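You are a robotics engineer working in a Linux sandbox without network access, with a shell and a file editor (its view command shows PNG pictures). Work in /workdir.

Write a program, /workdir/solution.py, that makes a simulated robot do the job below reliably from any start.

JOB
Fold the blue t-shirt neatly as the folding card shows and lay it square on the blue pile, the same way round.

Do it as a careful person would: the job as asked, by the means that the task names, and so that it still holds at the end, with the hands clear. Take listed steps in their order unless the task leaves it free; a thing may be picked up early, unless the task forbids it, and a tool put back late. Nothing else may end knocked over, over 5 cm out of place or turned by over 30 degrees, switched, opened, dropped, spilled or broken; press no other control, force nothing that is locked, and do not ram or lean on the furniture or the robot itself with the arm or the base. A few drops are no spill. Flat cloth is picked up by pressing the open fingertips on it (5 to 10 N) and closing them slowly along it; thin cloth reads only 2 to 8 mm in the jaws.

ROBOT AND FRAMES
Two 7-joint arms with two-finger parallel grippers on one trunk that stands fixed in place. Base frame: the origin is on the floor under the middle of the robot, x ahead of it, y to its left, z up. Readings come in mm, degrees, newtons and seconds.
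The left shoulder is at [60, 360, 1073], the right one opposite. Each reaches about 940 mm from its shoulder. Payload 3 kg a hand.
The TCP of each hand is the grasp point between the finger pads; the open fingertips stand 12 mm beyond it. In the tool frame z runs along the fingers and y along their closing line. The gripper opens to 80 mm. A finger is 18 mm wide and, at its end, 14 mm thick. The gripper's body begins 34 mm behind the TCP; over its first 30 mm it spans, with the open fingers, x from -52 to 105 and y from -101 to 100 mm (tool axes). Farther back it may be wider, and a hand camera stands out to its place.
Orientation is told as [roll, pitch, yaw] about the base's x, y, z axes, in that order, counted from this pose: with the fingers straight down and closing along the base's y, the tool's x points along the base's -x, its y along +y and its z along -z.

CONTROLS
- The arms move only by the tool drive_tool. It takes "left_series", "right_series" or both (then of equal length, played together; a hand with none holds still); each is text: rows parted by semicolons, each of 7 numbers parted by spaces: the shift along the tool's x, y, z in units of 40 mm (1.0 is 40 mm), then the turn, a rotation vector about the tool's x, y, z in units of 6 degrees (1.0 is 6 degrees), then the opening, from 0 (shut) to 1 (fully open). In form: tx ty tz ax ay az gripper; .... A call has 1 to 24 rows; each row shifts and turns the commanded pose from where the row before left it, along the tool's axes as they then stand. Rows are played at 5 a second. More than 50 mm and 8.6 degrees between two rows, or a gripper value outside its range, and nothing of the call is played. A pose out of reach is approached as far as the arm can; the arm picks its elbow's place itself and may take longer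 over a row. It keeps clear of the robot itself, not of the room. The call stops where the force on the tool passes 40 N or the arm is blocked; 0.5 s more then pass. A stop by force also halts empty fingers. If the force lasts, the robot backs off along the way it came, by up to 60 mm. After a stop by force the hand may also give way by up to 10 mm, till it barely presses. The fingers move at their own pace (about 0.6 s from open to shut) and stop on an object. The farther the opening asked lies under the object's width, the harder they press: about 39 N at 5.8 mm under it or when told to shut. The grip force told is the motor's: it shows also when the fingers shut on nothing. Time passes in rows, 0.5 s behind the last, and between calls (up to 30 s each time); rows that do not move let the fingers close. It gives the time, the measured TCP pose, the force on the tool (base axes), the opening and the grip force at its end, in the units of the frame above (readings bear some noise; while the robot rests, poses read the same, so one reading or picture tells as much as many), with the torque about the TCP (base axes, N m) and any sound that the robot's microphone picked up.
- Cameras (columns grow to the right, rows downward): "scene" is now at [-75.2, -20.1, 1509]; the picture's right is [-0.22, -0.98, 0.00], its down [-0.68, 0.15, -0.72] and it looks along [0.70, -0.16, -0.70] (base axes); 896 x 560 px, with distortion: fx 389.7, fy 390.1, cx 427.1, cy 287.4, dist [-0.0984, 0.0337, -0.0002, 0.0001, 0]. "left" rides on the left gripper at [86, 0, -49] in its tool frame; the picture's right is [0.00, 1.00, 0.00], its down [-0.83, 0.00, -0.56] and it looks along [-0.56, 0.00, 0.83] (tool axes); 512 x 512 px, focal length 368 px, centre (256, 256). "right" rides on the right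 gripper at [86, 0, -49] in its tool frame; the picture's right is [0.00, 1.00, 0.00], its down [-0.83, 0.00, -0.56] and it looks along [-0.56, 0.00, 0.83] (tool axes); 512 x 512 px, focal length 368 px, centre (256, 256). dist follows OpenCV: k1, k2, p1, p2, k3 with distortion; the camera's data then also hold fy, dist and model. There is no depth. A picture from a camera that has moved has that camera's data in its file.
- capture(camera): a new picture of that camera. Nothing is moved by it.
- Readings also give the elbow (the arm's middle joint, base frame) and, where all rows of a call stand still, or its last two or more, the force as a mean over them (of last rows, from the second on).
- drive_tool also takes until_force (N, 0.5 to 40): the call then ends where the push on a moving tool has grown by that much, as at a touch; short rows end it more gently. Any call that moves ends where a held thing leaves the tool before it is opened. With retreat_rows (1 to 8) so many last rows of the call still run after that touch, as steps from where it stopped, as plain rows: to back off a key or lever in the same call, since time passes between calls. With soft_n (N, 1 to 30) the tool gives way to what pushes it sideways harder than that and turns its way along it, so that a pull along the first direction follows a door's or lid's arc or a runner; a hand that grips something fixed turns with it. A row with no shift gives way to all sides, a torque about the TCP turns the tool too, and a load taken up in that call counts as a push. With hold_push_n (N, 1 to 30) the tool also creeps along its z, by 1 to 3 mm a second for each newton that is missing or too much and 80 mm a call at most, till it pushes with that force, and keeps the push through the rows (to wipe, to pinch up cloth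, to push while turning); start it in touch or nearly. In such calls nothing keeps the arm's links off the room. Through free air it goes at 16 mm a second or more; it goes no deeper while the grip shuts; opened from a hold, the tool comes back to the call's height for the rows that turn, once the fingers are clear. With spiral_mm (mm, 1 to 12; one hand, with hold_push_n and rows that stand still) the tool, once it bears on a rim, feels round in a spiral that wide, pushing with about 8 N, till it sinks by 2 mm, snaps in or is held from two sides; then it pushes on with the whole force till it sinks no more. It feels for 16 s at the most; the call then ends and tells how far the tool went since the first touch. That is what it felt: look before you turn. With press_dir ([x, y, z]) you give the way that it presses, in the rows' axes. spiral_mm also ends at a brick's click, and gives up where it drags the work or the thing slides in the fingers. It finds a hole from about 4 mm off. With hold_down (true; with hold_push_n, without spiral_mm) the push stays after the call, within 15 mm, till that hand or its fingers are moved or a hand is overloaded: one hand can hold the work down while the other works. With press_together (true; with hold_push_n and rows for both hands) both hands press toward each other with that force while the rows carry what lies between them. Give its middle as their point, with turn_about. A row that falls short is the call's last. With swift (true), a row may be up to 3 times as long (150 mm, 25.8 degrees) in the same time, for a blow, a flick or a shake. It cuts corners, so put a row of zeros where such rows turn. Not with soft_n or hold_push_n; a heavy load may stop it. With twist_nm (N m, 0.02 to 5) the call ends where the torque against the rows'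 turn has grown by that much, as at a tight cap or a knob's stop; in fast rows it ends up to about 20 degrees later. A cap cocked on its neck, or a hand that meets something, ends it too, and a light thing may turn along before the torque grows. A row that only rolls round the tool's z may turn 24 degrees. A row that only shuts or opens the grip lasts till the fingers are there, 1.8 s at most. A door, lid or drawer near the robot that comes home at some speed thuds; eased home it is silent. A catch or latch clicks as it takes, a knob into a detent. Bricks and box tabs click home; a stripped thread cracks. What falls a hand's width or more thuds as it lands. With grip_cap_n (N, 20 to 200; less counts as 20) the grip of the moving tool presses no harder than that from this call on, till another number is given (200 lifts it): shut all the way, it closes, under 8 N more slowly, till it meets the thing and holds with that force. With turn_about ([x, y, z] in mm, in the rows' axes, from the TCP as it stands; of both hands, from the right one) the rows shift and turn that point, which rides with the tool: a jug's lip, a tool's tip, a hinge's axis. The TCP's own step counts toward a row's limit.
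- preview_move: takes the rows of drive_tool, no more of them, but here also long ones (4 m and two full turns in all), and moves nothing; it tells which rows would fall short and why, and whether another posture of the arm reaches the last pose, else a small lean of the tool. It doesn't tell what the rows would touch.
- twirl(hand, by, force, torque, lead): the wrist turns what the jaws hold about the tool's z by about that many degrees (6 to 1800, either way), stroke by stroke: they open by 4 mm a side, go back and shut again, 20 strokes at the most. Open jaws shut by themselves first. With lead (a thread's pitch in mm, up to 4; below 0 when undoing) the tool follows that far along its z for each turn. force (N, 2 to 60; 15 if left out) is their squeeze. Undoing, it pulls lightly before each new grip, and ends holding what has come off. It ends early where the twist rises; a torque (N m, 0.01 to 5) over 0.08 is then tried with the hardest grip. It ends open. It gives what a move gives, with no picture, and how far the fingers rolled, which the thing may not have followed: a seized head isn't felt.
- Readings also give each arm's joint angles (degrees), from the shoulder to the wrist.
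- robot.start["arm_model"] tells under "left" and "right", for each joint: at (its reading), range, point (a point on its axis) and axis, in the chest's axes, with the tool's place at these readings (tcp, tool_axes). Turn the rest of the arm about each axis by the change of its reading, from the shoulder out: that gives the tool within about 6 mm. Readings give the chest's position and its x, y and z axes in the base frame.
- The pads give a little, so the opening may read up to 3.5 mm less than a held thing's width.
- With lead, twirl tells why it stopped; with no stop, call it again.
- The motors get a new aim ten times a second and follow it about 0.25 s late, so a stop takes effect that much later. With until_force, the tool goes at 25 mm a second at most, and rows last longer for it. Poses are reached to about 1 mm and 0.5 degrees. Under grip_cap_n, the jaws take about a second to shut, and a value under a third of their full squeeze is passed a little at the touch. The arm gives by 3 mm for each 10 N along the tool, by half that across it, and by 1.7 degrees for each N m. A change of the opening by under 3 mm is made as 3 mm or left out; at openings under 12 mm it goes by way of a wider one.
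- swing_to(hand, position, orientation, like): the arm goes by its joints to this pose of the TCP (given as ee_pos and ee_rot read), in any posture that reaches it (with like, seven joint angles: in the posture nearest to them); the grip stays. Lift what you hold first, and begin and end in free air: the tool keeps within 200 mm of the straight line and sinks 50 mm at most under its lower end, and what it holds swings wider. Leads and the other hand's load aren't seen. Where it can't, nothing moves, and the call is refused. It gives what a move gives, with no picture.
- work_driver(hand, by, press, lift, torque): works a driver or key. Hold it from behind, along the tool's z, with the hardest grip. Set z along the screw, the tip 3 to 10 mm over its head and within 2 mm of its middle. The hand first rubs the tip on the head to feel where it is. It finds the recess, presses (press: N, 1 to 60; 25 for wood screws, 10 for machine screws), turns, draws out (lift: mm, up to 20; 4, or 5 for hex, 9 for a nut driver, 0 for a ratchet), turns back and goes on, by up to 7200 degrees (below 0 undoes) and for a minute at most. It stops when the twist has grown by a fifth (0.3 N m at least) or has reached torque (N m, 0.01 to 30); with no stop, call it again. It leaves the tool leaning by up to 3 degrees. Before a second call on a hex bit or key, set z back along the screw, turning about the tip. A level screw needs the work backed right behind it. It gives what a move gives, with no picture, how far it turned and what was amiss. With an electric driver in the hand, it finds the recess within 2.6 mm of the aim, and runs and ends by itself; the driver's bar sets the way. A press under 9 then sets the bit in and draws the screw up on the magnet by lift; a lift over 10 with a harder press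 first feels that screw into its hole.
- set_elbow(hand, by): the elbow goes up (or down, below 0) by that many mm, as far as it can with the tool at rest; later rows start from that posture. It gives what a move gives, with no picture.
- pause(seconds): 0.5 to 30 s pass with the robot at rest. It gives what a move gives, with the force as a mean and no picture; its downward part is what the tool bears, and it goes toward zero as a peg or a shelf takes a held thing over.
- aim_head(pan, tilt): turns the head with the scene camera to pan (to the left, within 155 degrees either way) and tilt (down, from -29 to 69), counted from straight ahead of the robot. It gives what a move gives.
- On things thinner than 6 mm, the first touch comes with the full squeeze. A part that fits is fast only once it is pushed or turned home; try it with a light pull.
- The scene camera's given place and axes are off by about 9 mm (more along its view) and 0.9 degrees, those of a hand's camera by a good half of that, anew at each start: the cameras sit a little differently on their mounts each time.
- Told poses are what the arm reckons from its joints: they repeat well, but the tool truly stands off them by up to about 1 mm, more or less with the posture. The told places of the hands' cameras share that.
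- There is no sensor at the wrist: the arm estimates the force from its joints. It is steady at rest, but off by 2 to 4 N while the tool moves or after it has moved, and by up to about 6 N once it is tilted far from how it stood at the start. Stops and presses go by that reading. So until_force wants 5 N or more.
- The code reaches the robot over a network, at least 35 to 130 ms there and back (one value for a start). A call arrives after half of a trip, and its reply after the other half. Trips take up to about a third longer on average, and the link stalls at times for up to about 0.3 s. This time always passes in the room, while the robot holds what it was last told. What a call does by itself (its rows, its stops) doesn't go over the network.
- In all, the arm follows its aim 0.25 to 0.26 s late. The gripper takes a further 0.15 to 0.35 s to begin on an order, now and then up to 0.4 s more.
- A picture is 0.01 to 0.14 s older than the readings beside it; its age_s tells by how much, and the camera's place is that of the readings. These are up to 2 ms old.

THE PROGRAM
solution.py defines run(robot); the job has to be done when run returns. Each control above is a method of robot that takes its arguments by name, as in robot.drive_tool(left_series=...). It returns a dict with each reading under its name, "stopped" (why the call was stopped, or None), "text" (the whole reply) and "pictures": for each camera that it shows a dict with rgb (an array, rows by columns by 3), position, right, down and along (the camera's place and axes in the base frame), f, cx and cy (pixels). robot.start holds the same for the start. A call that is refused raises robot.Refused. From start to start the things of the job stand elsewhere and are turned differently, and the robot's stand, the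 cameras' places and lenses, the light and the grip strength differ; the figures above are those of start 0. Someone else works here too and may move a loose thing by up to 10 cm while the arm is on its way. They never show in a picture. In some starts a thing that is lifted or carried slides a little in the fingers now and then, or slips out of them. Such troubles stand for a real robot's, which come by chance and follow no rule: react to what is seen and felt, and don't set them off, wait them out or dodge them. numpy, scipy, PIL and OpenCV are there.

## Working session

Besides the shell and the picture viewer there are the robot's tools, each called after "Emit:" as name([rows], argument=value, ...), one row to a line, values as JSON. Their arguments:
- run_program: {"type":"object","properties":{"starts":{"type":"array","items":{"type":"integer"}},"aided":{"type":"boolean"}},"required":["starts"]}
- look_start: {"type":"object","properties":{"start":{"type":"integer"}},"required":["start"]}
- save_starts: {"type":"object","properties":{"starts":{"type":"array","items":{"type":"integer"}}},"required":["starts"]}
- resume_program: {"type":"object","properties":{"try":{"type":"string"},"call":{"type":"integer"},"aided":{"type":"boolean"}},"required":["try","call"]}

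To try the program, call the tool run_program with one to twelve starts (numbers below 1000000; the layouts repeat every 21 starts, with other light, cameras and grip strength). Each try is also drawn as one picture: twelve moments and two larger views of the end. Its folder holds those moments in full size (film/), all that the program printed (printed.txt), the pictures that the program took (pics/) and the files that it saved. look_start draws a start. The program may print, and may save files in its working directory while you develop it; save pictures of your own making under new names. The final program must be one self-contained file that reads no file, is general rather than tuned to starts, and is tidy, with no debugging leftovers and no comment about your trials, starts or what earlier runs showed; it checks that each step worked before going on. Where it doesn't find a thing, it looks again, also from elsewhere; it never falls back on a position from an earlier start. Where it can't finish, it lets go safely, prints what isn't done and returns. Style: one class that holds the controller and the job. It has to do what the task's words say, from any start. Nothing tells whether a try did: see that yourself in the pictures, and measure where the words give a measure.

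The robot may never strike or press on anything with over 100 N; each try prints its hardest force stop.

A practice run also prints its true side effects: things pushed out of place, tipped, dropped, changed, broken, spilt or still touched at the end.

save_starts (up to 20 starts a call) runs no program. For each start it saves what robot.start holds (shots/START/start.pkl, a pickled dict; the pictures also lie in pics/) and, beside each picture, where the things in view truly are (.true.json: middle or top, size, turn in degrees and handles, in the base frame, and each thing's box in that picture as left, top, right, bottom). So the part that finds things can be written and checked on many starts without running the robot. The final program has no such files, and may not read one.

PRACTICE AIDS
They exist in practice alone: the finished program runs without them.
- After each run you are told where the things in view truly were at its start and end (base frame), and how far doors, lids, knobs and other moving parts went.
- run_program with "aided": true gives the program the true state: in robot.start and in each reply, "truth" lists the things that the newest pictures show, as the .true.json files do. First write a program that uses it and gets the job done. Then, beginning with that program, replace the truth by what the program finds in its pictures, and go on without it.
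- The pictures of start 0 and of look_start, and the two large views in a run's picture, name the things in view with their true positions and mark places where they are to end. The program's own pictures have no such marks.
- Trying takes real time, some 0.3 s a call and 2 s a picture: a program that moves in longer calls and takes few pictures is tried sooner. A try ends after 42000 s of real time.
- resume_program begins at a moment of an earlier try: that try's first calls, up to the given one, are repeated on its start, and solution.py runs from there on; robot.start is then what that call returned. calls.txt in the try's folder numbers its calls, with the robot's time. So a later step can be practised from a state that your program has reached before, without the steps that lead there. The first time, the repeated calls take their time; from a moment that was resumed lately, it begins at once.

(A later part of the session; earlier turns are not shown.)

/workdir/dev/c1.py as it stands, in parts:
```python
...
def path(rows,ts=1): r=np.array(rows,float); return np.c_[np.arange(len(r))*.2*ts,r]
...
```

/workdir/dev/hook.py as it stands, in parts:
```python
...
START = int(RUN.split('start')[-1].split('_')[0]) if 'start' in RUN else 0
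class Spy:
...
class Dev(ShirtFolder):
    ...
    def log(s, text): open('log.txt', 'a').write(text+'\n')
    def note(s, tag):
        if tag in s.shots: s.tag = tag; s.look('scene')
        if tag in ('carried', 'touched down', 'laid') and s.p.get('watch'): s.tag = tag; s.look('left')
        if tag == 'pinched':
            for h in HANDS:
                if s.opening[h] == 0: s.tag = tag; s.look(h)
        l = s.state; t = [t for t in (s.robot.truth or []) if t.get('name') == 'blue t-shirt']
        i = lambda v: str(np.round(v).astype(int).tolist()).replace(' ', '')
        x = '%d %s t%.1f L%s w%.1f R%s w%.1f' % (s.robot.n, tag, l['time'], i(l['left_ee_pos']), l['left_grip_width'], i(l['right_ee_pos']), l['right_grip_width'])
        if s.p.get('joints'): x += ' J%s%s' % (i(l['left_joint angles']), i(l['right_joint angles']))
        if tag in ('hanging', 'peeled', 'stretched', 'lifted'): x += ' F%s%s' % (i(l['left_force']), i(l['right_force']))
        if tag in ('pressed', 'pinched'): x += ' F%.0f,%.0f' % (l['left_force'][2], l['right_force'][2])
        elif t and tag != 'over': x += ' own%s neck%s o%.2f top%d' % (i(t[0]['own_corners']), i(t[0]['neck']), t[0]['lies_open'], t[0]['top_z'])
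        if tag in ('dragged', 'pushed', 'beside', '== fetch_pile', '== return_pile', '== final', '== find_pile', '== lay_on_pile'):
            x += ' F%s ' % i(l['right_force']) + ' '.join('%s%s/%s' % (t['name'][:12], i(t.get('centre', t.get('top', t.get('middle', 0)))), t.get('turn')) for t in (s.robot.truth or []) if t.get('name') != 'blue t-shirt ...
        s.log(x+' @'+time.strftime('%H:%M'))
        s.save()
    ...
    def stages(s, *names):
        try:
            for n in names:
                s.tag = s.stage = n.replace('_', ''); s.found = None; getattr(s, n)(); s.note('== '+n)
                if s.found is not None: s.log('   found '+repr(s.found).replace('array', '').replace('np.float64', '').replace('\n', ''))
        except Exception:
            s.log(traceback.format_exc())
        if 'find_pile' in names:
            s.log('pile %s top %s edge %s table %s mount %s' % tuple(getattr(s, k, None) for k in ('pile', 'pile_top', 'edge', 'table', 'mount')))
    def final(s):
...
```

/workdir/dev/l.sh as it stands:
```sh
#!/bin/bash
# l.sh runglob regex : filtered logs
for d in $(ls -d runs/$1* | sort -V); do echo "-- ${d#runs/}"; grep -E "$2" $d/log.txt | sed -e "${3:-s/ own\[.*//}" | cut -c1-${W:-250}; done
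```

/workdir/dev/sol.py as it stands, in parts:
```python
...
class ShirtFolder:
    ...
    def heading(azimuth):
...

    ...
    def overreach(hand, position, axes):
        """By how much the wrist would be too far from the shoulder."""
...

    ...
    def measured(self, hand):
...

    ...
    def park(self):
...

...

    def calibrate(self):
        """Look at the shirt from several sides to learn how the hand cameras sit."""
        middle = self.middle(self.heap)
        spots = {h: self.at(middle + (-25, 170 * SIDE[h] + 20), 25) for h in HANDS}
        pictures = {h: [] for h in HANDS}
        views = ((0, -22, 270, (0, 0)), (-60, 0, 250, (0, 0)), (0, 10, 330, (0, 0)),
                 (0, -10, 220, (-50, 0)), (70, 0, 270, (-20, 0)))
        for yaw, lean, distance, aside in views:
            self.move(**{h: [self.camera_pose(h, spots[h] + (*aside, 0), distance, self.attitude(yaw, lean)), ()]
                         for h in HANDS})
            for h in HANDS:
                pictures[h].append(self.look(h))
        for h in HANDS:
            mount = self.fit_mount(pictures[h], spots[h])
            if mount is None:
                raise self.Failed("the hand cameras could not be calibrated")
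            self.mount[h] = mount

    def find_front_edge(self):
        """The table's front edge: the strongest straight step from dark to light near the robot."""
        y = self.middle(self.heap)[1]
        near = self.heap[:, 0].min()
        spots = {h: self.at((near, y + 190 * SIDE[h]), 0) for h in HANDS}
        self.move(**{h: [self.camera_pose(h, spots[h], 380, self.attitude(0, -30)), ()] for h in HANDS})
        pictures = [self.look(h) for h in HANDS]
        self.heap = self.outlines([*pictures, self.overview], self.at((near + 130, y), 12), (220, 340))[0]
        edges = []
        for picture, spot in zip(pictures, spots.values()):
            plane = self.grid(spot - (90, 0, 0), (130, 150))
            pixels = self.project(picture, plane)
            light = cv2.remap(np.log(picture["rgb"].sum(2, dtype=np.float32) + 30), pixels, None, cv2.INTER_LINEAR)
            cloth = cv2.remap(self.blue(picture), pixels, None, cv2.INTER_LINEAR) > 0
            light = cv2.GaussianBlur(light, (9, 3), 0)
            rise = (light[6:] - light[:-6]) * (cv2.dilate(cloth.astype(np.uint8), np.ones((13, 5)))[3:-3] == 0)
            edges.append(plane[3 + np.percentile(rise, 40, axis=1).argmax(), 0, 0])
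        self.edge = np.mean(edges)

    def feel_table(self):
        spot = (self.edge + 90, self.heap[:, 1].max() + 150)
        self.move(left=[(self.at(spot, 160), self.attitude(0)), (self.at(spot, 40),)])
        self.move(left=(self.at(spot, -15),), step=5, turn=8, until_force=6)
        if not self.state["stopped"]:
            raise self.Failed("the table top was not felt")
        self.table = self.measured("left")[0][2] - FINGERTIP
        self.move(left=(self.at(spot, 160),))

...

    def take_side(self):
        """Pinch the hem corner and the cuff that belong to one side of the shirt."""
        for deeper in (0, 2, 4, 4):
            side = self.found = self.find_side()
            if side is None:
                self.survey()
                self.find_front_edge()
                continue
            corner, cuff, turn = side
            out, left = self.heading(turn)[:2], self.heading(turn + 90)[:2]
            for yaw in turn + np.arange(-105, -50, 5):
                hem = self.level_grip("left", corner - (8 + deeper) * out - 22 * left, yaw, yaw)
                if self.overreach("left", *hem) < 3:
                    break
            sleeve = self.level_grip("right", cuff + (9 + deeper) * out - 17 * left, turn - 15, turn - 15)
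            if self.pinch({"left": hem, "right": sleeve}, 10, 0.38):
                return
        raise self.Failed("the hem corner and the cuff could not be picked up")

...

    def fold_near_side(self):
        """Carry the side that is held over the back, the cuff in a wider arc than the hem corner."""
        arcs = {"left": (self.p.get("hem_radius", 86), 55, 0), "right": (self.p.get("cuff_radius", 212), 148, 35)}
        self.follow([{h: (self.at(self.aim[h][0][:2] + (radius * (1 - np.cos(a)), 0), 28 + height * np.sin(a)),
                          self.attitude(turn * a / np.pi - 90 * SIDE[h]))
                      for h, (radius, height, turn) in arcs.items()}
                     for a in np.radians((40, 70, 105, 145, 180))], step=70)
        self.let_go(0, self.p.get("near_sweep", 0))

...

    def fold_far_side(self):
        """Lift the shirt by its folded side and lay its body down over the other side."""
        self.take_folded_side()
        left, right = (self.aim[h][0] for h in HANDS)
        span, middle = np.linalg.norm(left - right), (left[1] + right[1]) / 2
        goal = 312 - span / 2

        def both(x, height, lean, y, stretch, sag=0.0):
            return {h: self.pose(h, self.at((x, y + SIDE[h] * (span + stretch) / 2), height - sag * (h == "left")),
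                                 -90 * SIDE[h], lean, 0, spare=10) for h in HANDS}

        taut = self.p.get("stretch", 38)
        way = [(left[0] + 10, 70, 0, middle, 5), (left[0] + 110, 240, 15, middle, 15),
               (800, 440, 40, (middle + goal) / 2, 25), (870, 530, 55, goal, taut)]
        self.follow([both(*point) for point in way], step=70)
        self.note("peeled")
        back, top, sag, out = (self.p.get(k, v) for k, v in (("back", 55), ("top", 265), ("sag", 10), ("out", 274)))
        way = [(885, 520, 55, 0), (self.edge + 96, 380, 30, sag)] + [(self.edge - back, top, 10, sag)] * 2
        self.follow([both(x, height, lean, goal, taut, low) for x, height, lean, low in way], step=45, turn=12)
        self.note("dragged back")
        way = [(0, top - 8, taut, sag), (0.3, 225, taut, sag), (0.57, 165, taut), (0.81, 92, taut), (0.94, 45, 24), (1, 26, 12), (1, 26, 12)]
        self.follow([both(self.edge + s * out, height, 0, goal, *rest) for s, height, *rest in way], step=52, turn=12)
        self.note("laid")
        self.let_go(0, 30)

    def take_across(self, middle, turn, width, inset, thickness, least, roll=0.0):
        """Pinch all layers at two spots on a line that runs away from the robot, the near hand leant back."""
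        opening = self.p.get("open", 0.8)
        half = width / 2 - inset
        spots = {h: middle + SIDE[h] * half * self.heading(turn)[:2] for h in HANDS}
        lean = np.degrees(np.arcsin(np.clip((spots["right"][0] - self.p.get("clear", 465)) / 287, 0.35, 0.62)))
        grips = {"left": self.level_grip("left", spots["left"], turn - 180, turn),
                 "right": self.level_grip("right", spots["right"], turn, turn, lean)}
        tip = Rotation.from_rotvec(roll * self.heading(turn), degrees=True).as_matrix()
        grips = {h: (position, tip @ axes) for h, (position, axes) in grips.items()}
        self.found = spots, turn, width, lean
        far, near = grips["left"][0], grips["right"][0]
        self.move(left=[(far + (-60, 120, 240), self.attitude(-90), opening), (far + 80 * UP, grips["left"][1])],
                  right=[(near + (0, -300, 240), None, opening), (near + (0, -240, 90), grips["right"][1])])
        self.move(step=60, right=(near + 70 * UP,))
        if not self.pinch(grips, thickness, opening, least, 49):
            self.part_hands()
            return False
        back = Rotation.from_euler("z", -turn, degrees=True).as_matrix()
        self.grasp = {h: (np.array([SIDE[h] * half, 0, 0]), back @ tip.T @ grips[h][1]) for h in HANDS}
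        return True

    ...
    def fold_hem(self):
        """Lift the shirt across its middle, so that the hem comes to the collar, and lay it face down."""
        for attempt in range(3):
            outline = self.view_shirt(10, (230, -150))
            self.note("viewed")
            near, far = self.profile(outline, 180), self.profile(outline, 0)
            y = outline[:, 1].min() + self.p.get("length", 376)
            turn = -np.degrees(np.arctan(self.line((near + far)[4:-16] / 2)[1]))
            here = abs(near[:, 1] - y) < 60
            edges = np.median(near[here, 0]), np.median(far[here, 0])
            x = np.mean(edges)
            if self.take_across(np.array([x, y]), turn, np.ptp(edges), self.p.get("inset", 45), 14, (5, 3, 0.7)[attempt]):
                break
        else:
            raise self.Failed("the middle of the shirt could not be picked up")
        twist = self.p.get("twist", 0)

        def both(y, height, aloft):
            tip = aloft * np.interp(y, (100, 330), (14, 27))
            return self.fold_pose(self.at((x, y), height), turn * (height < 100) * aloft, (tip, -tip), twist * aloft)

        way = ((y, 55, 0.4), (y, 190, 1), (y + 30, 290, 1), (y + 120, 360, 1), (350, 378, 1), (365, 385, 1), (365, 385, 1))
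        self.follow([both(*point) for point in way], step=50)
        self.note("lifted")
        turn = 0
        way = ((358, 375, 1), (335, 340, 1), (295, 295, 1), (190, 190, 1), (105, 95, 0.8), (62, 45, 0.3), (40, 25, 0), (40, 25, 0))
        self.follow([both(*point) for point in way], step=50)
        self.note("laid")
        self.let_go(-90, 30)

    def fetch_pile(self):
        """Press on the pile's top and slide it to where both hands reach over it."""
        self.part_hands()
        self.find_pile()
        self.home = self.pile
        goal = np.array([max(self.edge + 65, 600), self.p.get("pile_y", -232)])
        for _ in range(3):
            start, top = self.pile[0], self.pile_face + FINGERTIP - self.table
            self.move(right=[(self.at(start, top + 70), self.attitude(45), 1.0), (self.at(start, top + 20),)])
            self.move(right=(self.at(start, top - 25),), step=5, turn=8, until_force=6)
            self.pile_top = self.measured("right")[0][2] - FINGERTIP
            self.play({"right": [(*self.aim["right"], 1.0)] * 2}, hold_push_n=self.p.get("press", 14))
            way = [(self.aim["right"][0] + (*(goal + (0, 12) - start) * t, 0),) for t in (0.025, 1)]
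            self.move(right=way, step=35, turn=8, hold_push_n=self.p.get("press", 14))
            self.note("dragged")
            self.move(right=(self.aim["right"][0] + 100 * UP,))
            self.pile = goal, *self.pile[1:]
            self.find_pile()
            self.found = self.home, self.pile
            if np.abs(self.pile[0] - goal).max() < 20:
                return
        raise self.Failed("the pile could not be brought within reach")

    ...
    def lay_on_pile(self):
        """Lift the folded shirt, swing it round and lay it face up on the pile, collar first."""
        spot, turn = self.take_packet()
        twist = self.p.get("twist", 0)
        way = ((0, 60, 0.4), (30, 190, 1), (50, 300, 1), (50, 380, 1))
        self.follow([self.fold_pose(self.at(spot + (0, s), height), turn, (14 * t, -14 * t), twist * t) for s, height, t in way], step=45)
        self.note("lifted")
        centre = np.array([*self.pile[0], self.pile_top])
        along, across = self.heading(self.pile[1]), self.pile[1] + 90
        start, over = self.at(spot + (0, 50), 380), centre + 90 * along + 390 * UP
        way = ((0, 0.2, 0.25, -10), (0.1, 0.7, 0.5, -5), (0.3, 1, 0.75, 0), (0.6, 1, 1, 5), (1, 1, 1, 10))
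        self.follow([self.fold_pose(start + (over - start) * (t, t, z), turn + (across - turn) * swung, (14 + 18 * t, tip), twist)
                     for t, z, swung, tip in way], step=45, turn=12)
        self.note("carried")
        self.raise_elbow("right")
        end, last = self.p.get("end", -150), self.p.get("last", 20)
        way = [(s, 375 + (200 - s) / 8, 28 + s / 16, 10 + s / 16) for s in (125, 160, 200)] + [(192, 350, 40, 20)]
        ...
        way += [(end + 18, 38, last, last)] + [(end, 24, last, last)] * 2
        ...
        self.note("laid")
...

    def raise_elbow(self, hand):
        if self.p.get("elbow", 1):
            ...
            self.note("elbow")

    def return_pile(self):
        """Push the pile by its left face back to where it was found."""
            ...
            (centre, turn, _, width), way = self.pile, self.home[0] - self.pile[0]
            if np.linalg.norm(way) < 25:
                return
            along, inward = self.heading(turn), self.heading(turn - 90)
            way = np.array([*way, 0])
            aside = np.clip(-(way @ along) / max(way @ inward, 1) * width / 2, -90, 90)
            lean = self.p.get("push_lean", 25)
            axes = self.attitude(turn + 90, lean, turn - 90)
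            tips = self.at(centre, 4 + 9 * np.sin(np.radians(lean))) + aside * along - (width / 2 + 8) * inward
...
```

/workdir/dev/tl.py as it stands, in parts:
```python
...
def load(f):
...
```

```bash
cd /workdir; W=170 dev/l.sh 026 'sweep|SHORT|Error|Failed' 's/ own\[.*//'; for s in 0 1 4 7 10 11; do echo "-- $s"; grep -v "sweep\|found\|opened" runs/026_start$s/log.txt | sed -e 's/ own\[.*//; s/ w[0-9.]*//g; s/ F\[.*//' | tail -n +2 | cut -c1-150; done
```

```text
-- 026_start0
   sweep None lean 27.0 top 488 was 32.5 F[0.8, 1.0, 0.6]
-- 026_start1
   sweep None lean 14.5 top 496 was 21.2 F[-0.3, 0.5, -0.8]
-- 026_start2
   sweep None lean 31.2 top 483 was 35.6 F[0.6, 0.8, -1.2]
-- 026_start3
   sweep None lean 17.0 top 497 was 24.1 F[-1.0, -0.5, 0.5]
-- 026_start4
   sweep None lean 32.0 top 492 was 38.3 F[-0.2, 2.8, -0.1]
-- 026_start5
   sweep None lean 22.8 top 483 was 26.9 F[-1.0, 0.6, -0.1]
-- 026_start6
   sweep None lean 27.8 top 484 was 32.5 F[0.5, 0.4, 1.4]
-- 026_start7
   sweep None lean 15.4 top 492 was 21.2 F[-1.1, -1.6, -0.1]
-- 026_start8
   sweep None lean 29.8 top 488 was 35.6 F[-2.6, -0.2, -0.3]
-- 026_start9
   sweep None lean 20.2 top 482 was 24.1 F[-0.2, -0.2, 1.2]
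-- 026_start10
   sweep None lean 32.6 top 490 was 38.3 F[-0.3, 1.1, -2.7]
-- 026_start11
   sweep None lean 23.1 top 482 was 26.9 F[1.8, -1.8, 1.0]
-- 0
{'joints': 1, 'inset': 32, 'inset2': 32, 'twist': 0, 'elbow': 0}
2 viewed t5.1 L[667,230,1119] R[668,-150,1119] J[12,17,0,88,2,84,11][4,22,18,82,-4,85,22]
5 pinch t10.8 L[828,31,822] R[613,31,823] J[16,70,17,49,-28,50,-144][38,38,-5,108,-67,17,97]
8 lifted t19.2 L[830,372,1175] R[609,357,1172] J[-30,40,39,60,3,71,-178][48,49,9,54,-42,22,90]
9 laid t22.8 L[828,40,816] R[612,39,816] J[16,68,14,54,-26,46,-145][40,39,-6,107,-64,17,96]
11 == fold_hem t25.8 L[827,2,932] R[612,0,930] J[19,64,16,43,-23,61,-146][33,22,-1,117,-54,20,80]
13 == part_hands t29.8 L[500,451,1099] R[672,-279,1080] J[-14,-18,2,134,1,64,-92][10,12,-3,102,1,66,-38]
14 viewed t31.5 L[669,290,1118] R[668,2,1119] J[-6,16,15,90,-3,83,9][29,37,1,56,3,94,30]
17 pinch t39.3 L[828,28,822] R[612,29,823] J[10,72,30,49,-43,52,-139][63,42,-30,113,-28,6,71]
18 lifted t42.5 L[828,81,1131] R[612,76,1130] J[-6,50,47,54,-30,66,-148][48,11,-9,108,-18,29,56]
19 carried t46.2 L[695,-120,1203] R[725,-336,1203] J[30,40,26,54,-56,77,-19][-1,17,-8,81,37,83,-112]
20 laid t49.9 L[461,-145,840] R[484,-362,838] J[31,43,31,97,-53,64,7][-2,9,-6,149,76,38,-178]
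22 == lay_on_pile t52.8 L[422,-150,953] R[445,-364,953] J[30,30,36,101,-44,71,4][-5,-17,-6,159,55,44,-156]
23 end t55.5 L[498,449,1101] R[584,-365,1073] J[-6,-19,-5,134,-2,64,-90][-12,-4,11,123,1,61,-92]
-- 1
{'joints': 1, 'inset': 32, 'inset2': 32, 'twist': 0, 'elbow': 0}
2 viewed t5.1 L[617,231,1120] R[618,-150,1120] J[16,7,-4,100,2,80,12][10,12,11,95,0,81,21]
5 pinch t12.5 L[781,31,820] R[564,32,822] J[16,69,17,48,-17,66,-150][36,33,1,115,-44,19,77]
8 lifted t19.2 L[779,370,1176] R[562,360,1172] J[-26,38,31,56,8,90,-181][44,46,20,54,-25,40,72]
9 laid t22.7 L[780,41,816] R[565,40,815] J[16,65,15,55,-16,60,-150][36,35,1,114,-44,19,78]
11 == fold_hem t26.3 L[781,2,931] R[564,2,931] J[20,63,16,42,-15,74,-150][29,18,8,122,-34,26,64]
13 == part_hands t29.9 L[498,450,1099] R[624,-280,1081] J[-15,-19,3,135,2,64,-92][13,3,-5,113,1,64,-37]
14 viewed t31.7 L[619,289,1119] R[618,2,1118] J[-11,6,19,102,-1,80,8][29,25,3,76,3,86,32]
17 pinch t39.0 L[781,27,820] R[564,27,822] J[10,72,34,46,-35,69,-144][43,33,-6,117,-36,16,71]
18 lifted t41.4 L[780,82,1131] R[566,76,1131] J[-7,49,50,53,-23,80,-151][26,7,15,109,-10,40,50]
19 carried t44.9 L[672,-118,1204] R[698,-332,1204] J[21,34,35,63,-47,72,-26][-5,10,2,90,24,76,-107]
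20 laid t48.4 L[435,-141,839] R[460,-357,838] J[24,36,33,113,-60,42,15][-7,5,8,154,84,22,-180]
22 == lay_on_pile t51.2 L[397,-147,954] R[421,-364,953] J[20,21,42,117,-45,48,7][-12,-25,7,166,53,36,-149]
23 end t53.2 L[499,451,1101] R[559,-361,1074] J[-8,-19,-4,134,-1,64,-91][-27,-9,26,128,5,60,-94]
-- 4
{'joints': 1, 'inset': 58, 'inset2': 58, 'twist': 0, 'elbow': 0}
2 viewed t5.2 L[668,232,1120] R[668,-150,1118] J[18,17,-8,88,4,84,10][9,22,12,81,-2,85,20]
5 pinch t12.6 L[803,30,821] R[637,32,823] J[17,68,14,49,-19,58,-149][60,44,-31,107,-51,5,92]
8 lifted t22.4 L[804,369,1176] R[633,357,1168] J[-25,39,30,55,8,83,-181][68,59,-42,52,-32,-1,120]
9 laid t26.6 L[805,38,819] R[637,39,815] J[18,66,12,54,-16,54,-150][65,48,-35,107,-40,3,86]
11 == fold_hem t29.5 L[803,1,932] R[637,0,930] J[21,64,13,40,-16,70,-149][62,29,-33,116,-40,10,75]
13 == part_hands t34.1 L[501,450,1099] R[698,-278,1079] J[-9,-18,-3,134,-1,64,-91][23,17,-18,96,6,68,-41]
14 viewed t36.5 L[668,291,1120] R[668,-1,1120] J[-2,15,10,90,-2,83,8][36,37,-12,57,11,94,26]
17 pinch t43.9 L[804,28,820] R[637,30,824] J[11,72,29,47,-35,61,-144][74,51,-40,112,0,-1,53]
18 lifted t46.3 L[802,82,1132] R[639,76,1128] J[-5,46,43,55,-21,72,-152][78,18,-43,106,-6,22,50]
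19 carried t50.6 L[698,-144,1202] R[722,-310,1203] J[32,39,22,55,-49,68,-22][14,19,-26,82,48,86,-115]
20 laid t54.8 L[464,-170,840] R[482,-338,838] J[34,41,25,100,-51,51,7][15,11,-22,148,79,47,-179]
22 == lay_on_pile t57.7 L[425,-174,954] R[443,-340,952] J[32,28,33,103,-42,60,3][14,-17,-25,159,54,45,-156]
23 end t60.2 L[501,449,1101] R[582,-340,1073] J[-4,-18,-7,134,-2,64,-89][6,-4,-3,124,0,60,-88]
-- 7
{'joints': 1, 'inset': 32, 'inset2': 32, 'twist': 12, 'elbow': 1}
2 viewed t5.1 L[618,233,1121] R[619,-150,1119] J[19,7,-7,100,3,80,11][6,12,15,95,0,81,21]
5 pinch t12.5 L[781,30,819] R[564,32,822] J[18,68,15,48,-15,65,-150][32,33,5,115,-48,20,79]
8 lifted t19.4 L[780,370,1176] R[564,358,1174] J[-24,37,27,55,10,89,-188][43,46,23,54,-28,40,73]
9 laid t23.5 L[781,40,817] R[566,41,815] J[16,65,14,54,-14,61,-151][31,35,6,113,-50,21,81]
11 == fold_hem t26.5 L[781,1,932] R[564,1,932] J[20,63,15,41,-14,75,-150][23,18,13,122,-37,27,66]
13 == part_hands t30.3 L[500,449,1101] R[625,-280,1081] J[-11,-18,0,134,0,64,-91][7,4,1,113,0,64,-37]
14 viewed t32.0 L[619,290,1118] R[618,0,1120] J[-7,6,15,102,0,80,8][25,25,9,75,1,86,33]
17 pinch t38.4 L[782,28,820] R[565,26,823] J[11,72,30,45,-31,69,-146][39,33,-3,117,-40,17,74]
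18 lifted t40.8 L[779,82,1132] R[564,77,1130] J[-10,46,50,58,-18,75,-156][23,7,19,109,-11,40,51]
19 carried t44.5 L[671,-118,1203] R[698,-334,1204] J[14,28,36,76,-38,54,-30][-9,10,5,90,23,76,-106]
20 elbow t45.4 L[672,-117,1203] R[698,-333,1205] J[14,28,36,76,-38,54,-30][-9,10,5,90,23,76,-106]
21 laid t48.8 L[436,-142,839] R[459,-358,839] J[28,34,28,114,-58,37,14][-10,5,11,155,84,22,-179]
23 == lay_on_pile t52.4 L[397,-148,955] R[420,-362,953] J[25,19,36,118,-43,44,5][-16,-26,12,167,56,36,-151]
24 end t54.1 L[498,450,1100] R[560,-362,1074] J[-3,-19,-8,134,-2,64,-90][-32,-9,31,127,5,61,-94]
-- 10
{'joints': 1, 'inset': 58, 'inset2': 58, 'twist': 12, 'elbow': 1}
2 viewed t5.0 L[668,229,1119] R[667,-149,1119] J[18,17,-8,88,4,83,10][5,22,17,82,-4,85,22]
5 pinch t11.1 L[804,31,822] R[637,32,823] J[17,68,15,50,-20,58,-148][45,41,-14,104,-73,13,106]
8 lifted t21.0 L[802,372,1175] R[635,359,1167] J[-27,39,34,56,7,83,-186][67,60,-40,51,-31,1,117]
9 laid t24.6 L[803,40,816] R[637,40,814] J[16,66,14,54,-19,54,-149][64,48,-34,107,-40,3,86]
11 == fold_hem t27.4 L[803,1,932] R[637,1,929] J[20,63,15,42,-18,69,-148][63,29,-34,116,-41,10,76]
13 == part_hands t31.5 L[500,448,1100] R[697,-278,1079] J[-14,-18,3,134,1,64,-92][23,17,-18,96,5,68,-41]
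14 viewed t33.1 L[669,290,1118] R[667,0,1120] J[-7,16,16,90,-4,83,9][37,37,-12,57,11,94,26]
17 pinch t39.3 L[803,28,821] R[638,27,822] J[10,72,31,48,-36,61,-143][73,50,-39,112,2,-1,51]
18 lifted t41.9 L[804,82,1132] R[637,75,1130] J[-8,49,50,54,-22,72,-155][80,19,-46,107,-5,22,49]
19 carried t46.2 L[700,-141,1203] R[723,-308,1202] J[27,41,29,52,-43,69,-32][15,20,-27,81,48,88,-115]
20 elbow t47.1 L[701,-141,1203] R[723,-308,1202] J[26,41,29,52,-43,69,-32][15,20,-27,81,48,88,-115]
21 laid t51.2 L[464,-170,838] R[483,-336,836] J[33,41,27,100,-53,49,8][16,12,-23,148,80,47,-180]
23 == lay_on_pile t54.9 L[426,-173,953] R[444,-338,951] J[31,27,33,105,-43,57,3][15,-17,-26,159,55,44,-156]
24 end t57.4 L[497,449,1101] R[580,-340,1073] J[-4,-19,-7,134,-2,64,-89][6,-5,-4,124,0,60,-88]
-- 11
{'joints': 1, 'inset': 58, 'inset2': 58, 'twist': 12, 'elbow': 1}
2 viewed t5.1 L[618,232,1119] R[619,-150,1118] J[19,8,-7,100,3,80,11][4,12,17,95,0,81,22]
5 pinch t10.7 L[755,32,820] R[590,31,823] J[16,60,15,63,-15,58,-148][39,35,-4,112,-52,17,84]
8 lifted t18.3 L[754,372,1176] R[587,359,1172] J[-24,36,26,57,12,95,-186][45,47,16,55,-33,31,79]
9 laid t21.7 L[757,40,816] R[591,40,816] J[16,60,14,65,-14,57,-149][39,37,-4,110,-54,17,86]
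11 == fold_hem t24.6 L[754,1,932] R[589,1,930] J[19,55,16,55,-14,71,-148][32,20,3,120,-43,23,71]
13 == part_hands t29.3 L[499,450,1100] R[650,-279,1081] J[-11,-19,0,134,0,64,-92][13,8,-6,107,1,65,-38]
14 viewed t31.1 L[620,290,1119] R[618,0,1119] J[-8,6,15,103,0,79,8][30,25,2,76,3,86,31]
17 pinch t36.3 L[756,28,821] R[589,29,823] J[6,65,33,62,-34,62,-141][53,36,-18,115,-35,10,74]
18 lifted t38.7 L[756,81,1131] R[591,75,1130] J[-7,47,48,54,-16,85,-154][37,9,3,108,-14,35,53]
19 carried t42.6 L[674,-142,1204] R[697,-307,1203] J[19,31,33,70,-39,56,-30][0,10,-4,90,30,77,-108]
20 elbow t43.5 L[674,-142,1204] R[697,-307,1204] J[19,31,33,70,-39,56,-30][0,10,-4,90,30,77,-108]
21 laid t46.9 L[439,-168,839] R[456,-334,838] J[32,37,26,108,-56,39,12][-2,5,2,155,84,29,-180]
23 == lay_on_pile t49.9 L[400,-172,955] R[417,-337,954] J[29,22,34,113,-43,47,5][-6,-25,2,167,56,38,-150]
24 end t52.1 L[500,450,1099] R[558,-337,1073] J[-4,-18,-8,134,-2,64,-89][-20,-9,22,128,4,61,-90]
```

```bash
cd /workdir; python - <<'E'
s=open('dev/sol.py').read()
s=s.replace('[4:-16] / 2','[16:-4] / 2').replace('self.p.get("clear", 465)','470')
s=s.replace('        self.raise_elbow("right")\n','')
a=s.index('    def raise_elbow'); b=s.index('    def return_pile'); s=s[:a]+s[b:]
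s=s.replace('''            if np.linalg.norm(way) < 25:
                return
            along, inward = self.heading(turn), self.heading(turn - 90)
            way = np.array([*way, 0])
''','''            along, inward = self.heading(turn), self.heading(turn - 90)
            way = np.array([*way, 0])
            if way @ inward < 20:
                return
''')
open('dev/sol.py','w').write(s)
h=open('dev/hook.py').read()
h=h.replace("t[0]['lies_open'], t[0]['top_z'])","t[0]['lies_open'], t[0]['top_z']) + (' box'+i(t[0]['corners']) if tag.startswith('==') else '')")
h=h.replace("t.get('turn'))","t.get('yaw'))")
open('dev/hook.py','w').write(h)
E
cat > dev/r12.py <<'E'
def run(robot):
    s = Dev(Spy(robot)); k=START%12; s.p['joints']=1; s.shots=('lifted','carried')
    order=[0,2,1,5,3,7,4,9,6,10,8,11].index(k); j=order//2
    inset=[32,45,58][j%3]
    s.p.update(inset=inset,inset2=inset,twist=[0,12][j//3],roll=[0,6][(order+j)%2],top=[265,280][(order+j//3)%2],back=[55,70][j%2],
               push_lean=[25,18][(order//3)%2],press=[14,20][order%2],last=[20,8][(j+order//6)%2])
    s.log(str(s.p))
    s.stages('survey','calibrate','find_front_edge','feel_table','take_side','spread','fold_near_side','fold_far_side','fold_hem','fetch_pile','lay_on_pile','return_pile','final')
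    s.log('edge %s table %s'%(s.edge,s.table))
E
cat dev/sol.py dev/hook.py dev/r12.py > solution.py; python -c "import solution"; cp dev/sol.py dev/sol_027.py
cat > dev/fake.py <<'E'
"""a robot that only follows its rows, to catch slips of the pen"""
import sys; sys.path.insert(0,'/workdir'); sys.path.insert(0,'/workdir/dev')
import numpy as np, pickle, os
from scipy.spatial.transform import Rotation as R
import solution as S
class Fake:
    class Refused(Exception): pass
    def __init__(s): s.start=pickle.load(open('/workdir/shots/0/start.pkl','rb')); s.st={k:v for k,v in s.start.items()}; s.rows=0; s.t=0
    def drive_tool(s,**k):
        D=np.diag([-1.,1,-1]); s.st['stopped']='touch' if 'until_force' in k else None
        assert not (k.get('swift') and 'hold_push_n' in k)
        for h in S.HANDS:
            if h+'_series' not in k: continue
            p=np.array(s.st[h+'_ee_pos'],float); A=R.from_euler('xyz',s.st[h+'_ee_rot'],degrees=True).as_matrix()@D
            rows=[np.array(r.split(),float) for r in k[h+'_series'].split(';')]; assert len(rows)<=24
            for r in rows:
                m=3 if k.get('swift') else 1
                assert np.linalg.norm(r[:3])*40<=50*m and np.linalg.norm(r[3:6])*6<=8.6*m,(r,k)
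                p=p+A@r[:3]*40; A=A@R.from_rotvec(r[3:6]*6,degrees=True).as_matrix()
                o=S.ShirtFolder.overreach(h,p,A)
                if o>9: print('   overreach',h,p.round(),round(o))
            if 'until_force' in k: p[2]+=27 if h=='left' else 25
            s.st[h+'_ee_pos']=p; s.st[h+'_ee_rot']=R.from_matrix(A@D).as_euler('xyz',degrees=True); s.st[h+'_grip_width']=max(80*r[6],6)
        s.st['time']+=len(rows)*.2+.5
        return dict(s.st)
    def swing_to(s,**k): return dict(s.st)
def poly(P):
    P=np.array(P,float); return np.concatenate([np.linspace(a,b,int(np.linalg.norm(b-a))) for a,b in zip(P,np.roll(P,-1,0))])
if __name__=='__main__':
  os.makedirs('/tmp/f',exist_ok=True); os.chdir('/tmp/f')
  for edge in (560,510):
    s=S.ShirtFolder(Fake()); s.edge=edge; s.pile=(np.array([770.,-680]),5.,353,282); s.pile_face=775
    s.note=lambda t:print(t,'%.1f'%s.state['time'],*[np.round(s.measured(h)[0]).astype(int) for h in S.HANDS]) if t not in('over','pressed') else 0
    s.find_side=lambda:(np.array([853.,81]),np.array([645.,-200]),10.)
    n=edge+27; V=[poly([(590,305),(950,305),(975,-120),(955,-275),(800,-355),(590,-330)]),poly([(n,342),(n+276,342),(n+276,-345),(n,-345)]),poly([(n,345),(n+276,345),(n+276,0),(n,0)])]
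    s.view_shirt=lambda *a:V.pop(0); s.find_pile=lambda:None; s.park()
    for n_ in 'take_side spread fold_near_side fold_far_side fold_hem fetch_pile lay_on_pile return_pile'.split(): getattr(s,n_)(); print('==',n_)
E
python dev/fake.py 2>&1 | head -70
```

```text
pinched 5.4 [846  61 762] [ 657 -215  760]
== take_side
hanging 8.7 [ 640  182 1490] [ 640 -363 1490]
spread 12.0 [499 283 776] [ 387 -251  776]
== spread
opened 15.2 [671 283 768] [ 811 -251  768]
== fold_near_side
viewed 16.7 [671 283 883] [ 811 -251  883]
pinched 19.6 [604 279 762] [ 604 -311  762]
peeled 22.1 [ 870  331 1270] [ 870 -297 1270]
dragged back 25.4 [505 331 995] [ 505 -297 1005]
laid 28.3 [834 318 766] [ 834 -284  766]
opened 29.0 [834 318 766] [ 834 -284  766]
== fold_far_side
viewed 30.5 [873 318 881] [ 873 -284  881]
pinched 36.8 [815  31 766] [625  31 767]
lifted 40.7 [ 815  370 1135] [ 624  359 1131]
laid 44.0 [815  40 777] [625  40 775]
opened 44.7 [815  40 777] [625  40 775]
== fold_hem
dragged 57.0 [ 500  450 1100] [ 625 -220  787]
== fetch_pile
viewed 57.7 [ 500  450 1100] [ 625 -220  887]
pinched 64.2 [815  28 772] [625  28 773]
lifted 66.5 [ 815   81 1131] [ 625   76 1130]
carried 70.0 [ 699 -134 1174] [ 722 -324 1175]
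laid 73.3 [ 464 -156  810] [ 481 -345  808]
opened 74.0 [ 464 -156  810] [ 481 -345  808]
== lay_on_pile
beside 80.0 [ 500  450 1100] [578 -69 759]
pushed 84.9 [ 500  450 1100] [ 724 -529  759]
== return_pile
pinched 5.4 [846  61 762] [ 657 -215  760]
== take_side
hanging 8.7 [ 640  182 1490] [ 640 -363 1490]
spread 12.0 [499 283 776] [ 387 -251  776]
== spread
opened 15.2 [671 283 768] [ 811 -251  768]
== fold_near_side
viewed 16.7 [671 283 883] [ 811 -251  883]
pinched 19.6 [604 279 762] [ 604 -311  762]
peeled 22.1 [ 870  331 1270] [ 870 -297 1270]
dragged back 25.6 [455 331 995] [ 455 -297 1005]
laid 28.5 [784 318 766] [ 784 -284  766]
opened 29.2 [784 318 766] [ 784 -284  766]
== fold_far_side
viewed 30.7 [823 318 881] [ 823 -284  881]
pinched 37.0 [768  31 764] [577  31 767]
lifted 40.9 [ 768  370 1136] [ 577  359 1134]
laid 44.2 [768  40 777] [577  40 776]
opened 44.9 [768  40 777] [577  40 776]
== fold_hem
dragged 57.2 [ 500  450 1100] [ 600 -220  787]
== fetch_pile
viewed 57.9 [ 500  450 1100] [ 600 -220  887]
pinched 64.4 [768  28 770] [577  28 773]
lifted 66.7 [ 768   81 1132] [ 577   75 1131]
carried 70.2 [ 675 -132 1175] [ 696 -322 1176]
laid 73.5 [ 438 -153  810] [ 455 -343  809]
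opened 74.2 [ 438 -153  810] [ 455 -343  809]
== lay_on_pile
beside 80.2 [ 500  450 1100] [546 -70 759]
pushed 85.1 [ 500  450 1100] [ 717 -530  759]
== return_pile
```

Emit:
run_program(starts=[0,1,2,3,4,5,6,7,8,9,10,11], aided=true)

```text
start 0: the program ran to its end; ended at 179 s after 127 calls; force stops 3, the hardest at 40 N; side effects: gown pile was pushed out of place; picture: runs/027_start0/film.png
truly, at the start (base frame, mm): blue t-shirt middle [755.0, -169.0, 755.0], its own corners (two of the hem, then the upper outer ends) [[814.0, 105.0, 755.0], [786.0, 92.0, 742.0], [859.0, -56.0, 771.0], [624.0, -208.0, 751.0]], the middle of its top edge [786.0, -319.0, 747.0], 32% lying open
truly, at the end (base frame, mm): blue t-shirt middle [622.0, -396.0, 789.0], its own corners (two of the hem, then the upper outer ends) [[747.0, -249.0, 780.0], [747.0, -548.0, 752.0], [733.0, -401.0, 787.0], [711.0, -382.0, 793.0]], the middle of its top edge [809.0, -380.0, 781.0], 33% lying open; folded blue t-shirt middle [631.0, -388.0, 769.0], turned -89.0 degrees; folded blue t-shirt middle [639.0, -383.0, 704.0], turned -91.0 degrees

start 1: the program ran to its end; ended at 175 s after 131 calls; force stops 0; side effects: none; picture: runs/027_start1/film.png
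truly, at the start (base frame, mm): blue t-shirt middle [750.0, -189.0, 755.0], its own corners (two of the hem, then the upper outer ends) [[829.0, 80.0, 755.0], [800.0, 69.0, 742.0], [863.0, -84.0, 771.0], [617.0, -219.0, 751.0]], the middle of its top edge [770.0, -341.0, 747.0], 32% lying open
truly, at the end (base frame, mm): blue t-shirt middle [754.0, -681.0, 785.0], its own corners (two of the hem, then the upper outer ends) [[906.0, -539.0, 760.0], [832.0, -832.0, 754.0], [872.0, -730.0, 783.0], [903.0, -561.0, 785.0]], the middle of its top edge [935.0, -714.0, 781.0], 36% lying open; folded blue t-shirt middle [758.0, -670.0, 769.0], turned -95.0 degrees; folded blue t-shirt middle [759.0, -679.0, 749.0], turned -98.0 degrees

start 2: the program ran to its end; ended at 160 s after 115 calls; force stops 0; side effects: none; picture: runs/027_start2/film.png
truly, at the start (base frame, mm): blue t-shirt middle [661.0, -207.0, 755.0], its own corners (two of the hem, then the upper outer ends) [[732.0, 64.0, 755.0], [703.0, 53.0, 742.0], [770.0, -99.0, 771.0], [528.0, -241.0, 751.0]], the middle of its top edge [685.0, -358.0, 747.0], 32% lying open
truly, at the end (base frame, mm): blue t-shirt middle [681.0, -718.0, 790.0], its own corners (two of the hem, then the upper outer ends) [[803.0, -555.0, 776.0], [801.0, -866.0, 763.0], [793.0, -768.0, 785.0], [783.0, -698.0, 794.0]], the middle of its top edge [868.0, -725.0, 781.0], 33% lying open; folded blue t-shirt middle [687.0, -711.0, 769.0], turned -90.0 degrees; folded blue t-shirt middle [690.0, -717.0, 749.0], turned -90.0 degrees

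start 3: the program ran to its end; ended at 243 s after 164 calls; force stops 0; side effects: gown pile was pushed out of place; picture: runs/027_start3/film.png
truly, at the start (base frame, mm): blue t-shirt middle [777.0, -188.0, 755.0], its own corners (two of the hem, then the upper outer ends) [[853.0, 82.0, 755.0], [824.0, 71.0, 742.0], [888.0, -82.0, 771.0], [644.0, -219.0, 751.0]], the middle of its top edge [799.0, -340.0, 747.0], 32% lying open
truly, at the end (base frame, mm): blue t-shirt middle [739.0, -683.0, 794.0], its own corners (two of the hem, then the upper outer ends) [[829.0, -595.0, 784.0], [857.0, -767.0, 789.0], [859.0, -728.0, 780.0], [817.0, -669.0, 788.0]], the middle of its top edge [925.0, -684.0, 760.0], 31% lying open; folded blue t-shirt middle [730.0, -671.0, 769.0], turned -87.0 degrees; folded blue t-shirt middle [732.0, -671.0, 749.0], turned -88.0 degrees

start 4: the program ran to its end; ended at 186 s after 127 calls; force stops 2, the hardest at 40 N; side effects: gown pile was pushed out of place; picture: runs/027_start4/film.png
truly, at the start (base frame, mm): blue t-shirt middle [745.0, -171.0, 755.0], its own corners (two of the hem, then the upper outer ends) [[781.0, 108.0, 755.0], [754.0, 93.0, 742.0], [840.0, -49.0, 771.0], [618.0, -220.0, 751.0]], the middle of its top edge [788.0, -317.0, 747.0], 32% lying open
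truly, at the end (base frame, mm): blue t-shirt middle [618.0, -660.0, 789.0], its own corners (two of the hem, then the upper outer ends) [[750.0, -634.0, 787.0], [693.0, -822.0, 781.0], [711.0, -686.0, 785.0], [711.0, -663.0, 799.0]], the middle of its top edge [799.0, -737.0, 780.0], 33% lying open; folded blue t-shirt middle [632.0, -649.0, 769.0], turned -110.0 degrees; folded blue t-shirt middle [646.0, -637.0, 703.0], turned -113.0 degrees

start 5: the program ran to its end; ended at 154 s after 114 calls; force stops 1, the hardest at 40 N; side effects: none; picture: runs/027_start5/film.png
truly, at the start (base frame, mm): blue t-shirt middle [717.0, -244.0, 755.0], its own corners (two of the hem, then the upper outer ends) [[774.0, 31.0, 755.0], [746.0, 18.0, 742.0], [821.0, -130.0, 771.0], [587.0, -285.0, 751.0]], the middle of its top edge [749.0, -394.0, 747.0], 32% lying open
truly, at the end (base frame, mm): blue t-shirt middle [665.0, 178.0, 752.0], its own corners (two of the hem, then the upper outer ends) [[770.0, 308.0, 743.0], [577.0, 298.0, 757.0], [646.0, 289.0, 745.0], [688.0, 286.0, 747.0]], the middle of its top edge [666.0, 343.0, 745.0], 28% lying open

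start 6: the program ran to its end; ended at 137 s after 97 calls; force stops 0; side effects: none; picture: runs/027_start6/film.png
truly, at the start (base frame, mm): blue t-shirt middle [779.0, -184.0, 755.0], its own corners (two of the hem, then the upper outer ends) [[844.0, 89.0, 755.0], [815.0, 77.0, 742.0], [885.0, -73.0, 771.0], [647.0, -221.0, 751.0]], the middle of its top edge [806.0, -335.0, 747.0], 32% lying open
truly, at the end (base frame, mm): blue t-shirt middle [727.0, -16.0, 747.0], its own corners (two of the hem, then the upper outer ends) [[817.0, 314.0, 742.0], [709.0, 307.0, 742.0], [787.0, -166.0, 741.0], [667.0, -186.0, 746.0]], the middle of its top edge [752.0, -305.0, 742.0], 51% lying open

start 7: the program ran to its end; ended at 52 s after 46 calls; force stops 1, the hardest at 40 N; side effects: none; picture: runs/027_start7/film.png
truly, at the start (base frame, mm): blue t-shirt middle [676.0, -253.0, 755.0], its own corners (two of the hem, then the upper outer ends) [[750.0, 17.0, 755.0], [721.0, 6.0, 742.0], [786.0, -146.0, 771.0], [543.0, -285.0, 751.0]], the middle of its top edge [698.0, -404.0, 747.0], 32% lying open
truly, at the end (base frame, mm): blue t-shirt middle [778.0, 211.0, 761.0], its own corners (two of the hem, then the upper outer ends) [[689.0, 296.0, 762.0], [902.0, 320.0, 742.0], [726.0, 202.0, 741.0], [790.0, 274.0, 741.0]], the middle of its top edge [716.0, 61.0, 742.0], 22% lying open

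start 8: the program ran to its end; ended at 133 s after 97 calls; force stops 1, the hardest at 40 N; side effects: none; picture: runs/027_start8/film.png
truly, at the start (base frame, mm): blue t-shirt middle [745.0, -171.0, 755.0], its own corners (two of the hem, then the upper outer ends) [[782.0, 107.0, 755.0], [755.0, 92.0, 742.0], [840.0, -50.0, 771.0], [618.0, -221.0, 751.0]], the middle of its top edge [788.0, -318.0, 747.0], 32% lying open
truly, at the end (base frame, mm): blue t-shirt middle [729.0, -6.0, 746.0], its own corners (two of the hem, then the upper outer ends) [[791.0, 326.0, 742.0], [696.0, 315.0, 742.0], [798.0, -155.0, 741.0], [704.0, -187.0, 749.0]], the middle of its top edge [735.0, -295.0, 742.0], 52% lying open

start 9: the program ran to its end; ended at 245 s after 156 calls; force stops 1, the hardest at 40 N; side effects: none; picture: runs/027_start9/film.png
truly, at the start (base frame, mm): blue t-shirt middle [729.0, -206.0, 755.0], its own corners (two of the hem, then the upper outer ends) [[778.0, 71.0, 755.0], [750.0, 57.0, 742.0], [829.0, -89.0, 771.0], [599.0, -249.0, 751.0]], the middle of its top edge [765.0, -354.0, 747.0], 32% lying open
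truly, at the end (base frame, mm): blue t-shirt middle [707.0, -763.0, 789.0], its own corners (two of the hem, then the upper outer ends) [[801.0, -653.0, 786.0], [785.0, -888.0, 782.0], [855.0, -788.0, 780.0], [819.0, -727.0, 787.0]], the middle of its top edge [897.0, -760.0, 751.0], 34% lying open; folded blue t-shirt middle [702.0, -744.0, 769.0], turned -88.0 degrees; folded blue t-shirt middle [704.0, -746.0, 749.0], turned -88.0 degrees

start 10: the program ran to its end; ended at 164 s after 115 calls; force stops 1, the hardest at 40 N; side effects: gown pile was pushed out of place; picture: runs/027_start10/film.png
truly, at the start (base frame, mm): blue t-shirt middle [760.0, -206.0, 755.0], its own corners (two of the hem, then the upper outer ends) [[842.0, 62.0, 755.0], [813.0, 52.0, 742.0], [874.0, -102.0, 771.0], [626.0, -234.0, 751.0]], the middle of its top edge [778.0, -358.0, 747.0], 32% lying open; folded blue t-shirt middle [710.0, -654.0, 769.0], turned -89.0 degrees; folded blue t-shirt middle [716.0, -662.0, 749.0], turned -91.0 degrees
truly, at the end (base frame, mm): blue t-shirt middle [637.0, -663.0, 792.0], its own corners (two of the hem, then the upper outer ends) [[752.0, -615.0, 797.0], [769.0, -753.0, 784.0], [747.0, -675.0, 785.0], [733.0, -668.0, 800.0]], the middle of its top edge [832.0, -661.0, 780.0], 31% lying open; folded blue t-shirt middle [645.0, -650.0, 769.0], turned -92.0 degrees; folded blue t-shirt middle [649.0, -655.0, 749.0], turned -91.0 degrees

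start 11: the program ran to its end; ended at 191 s after 134 calls; force stops 0; side effects: none; picture: runs/027_start11/film.png
truly, at the start (base frame, mm): blue t-shirt middle [711.0, -231.0, 755.0], its own corners (two of the hem, then the upper outer ends) [[756.0, 47.0, 755.0], [729.0, 32.0, 742.0], [809.0, -112.0, 771.0], [582.0, -276.0, 751.0]], the middle of its top edge [749.0, -378.0, 747.0], 32% lying open
truly, at the end (base frame, mm): blue t-shirt middle [751.0, -711.0, 790.0], its own corners (two of the hem, then the upper outer ends) [[867.0, -620.0, 786.0], [856.0, -776.0, 785.0], [871.0, -751.0, 780.0], [859.0, -700.0, 786.0]], the middle of its top edge [938.0, -694.0, 759.0], 31% lying open; folded blue t-shirt middle [743.0, -702.0, 769.0], turned -86.0 degrees; folded blue t-shirt middle [747.0, -702.0, 749.0], turned -87.0 degrees
```

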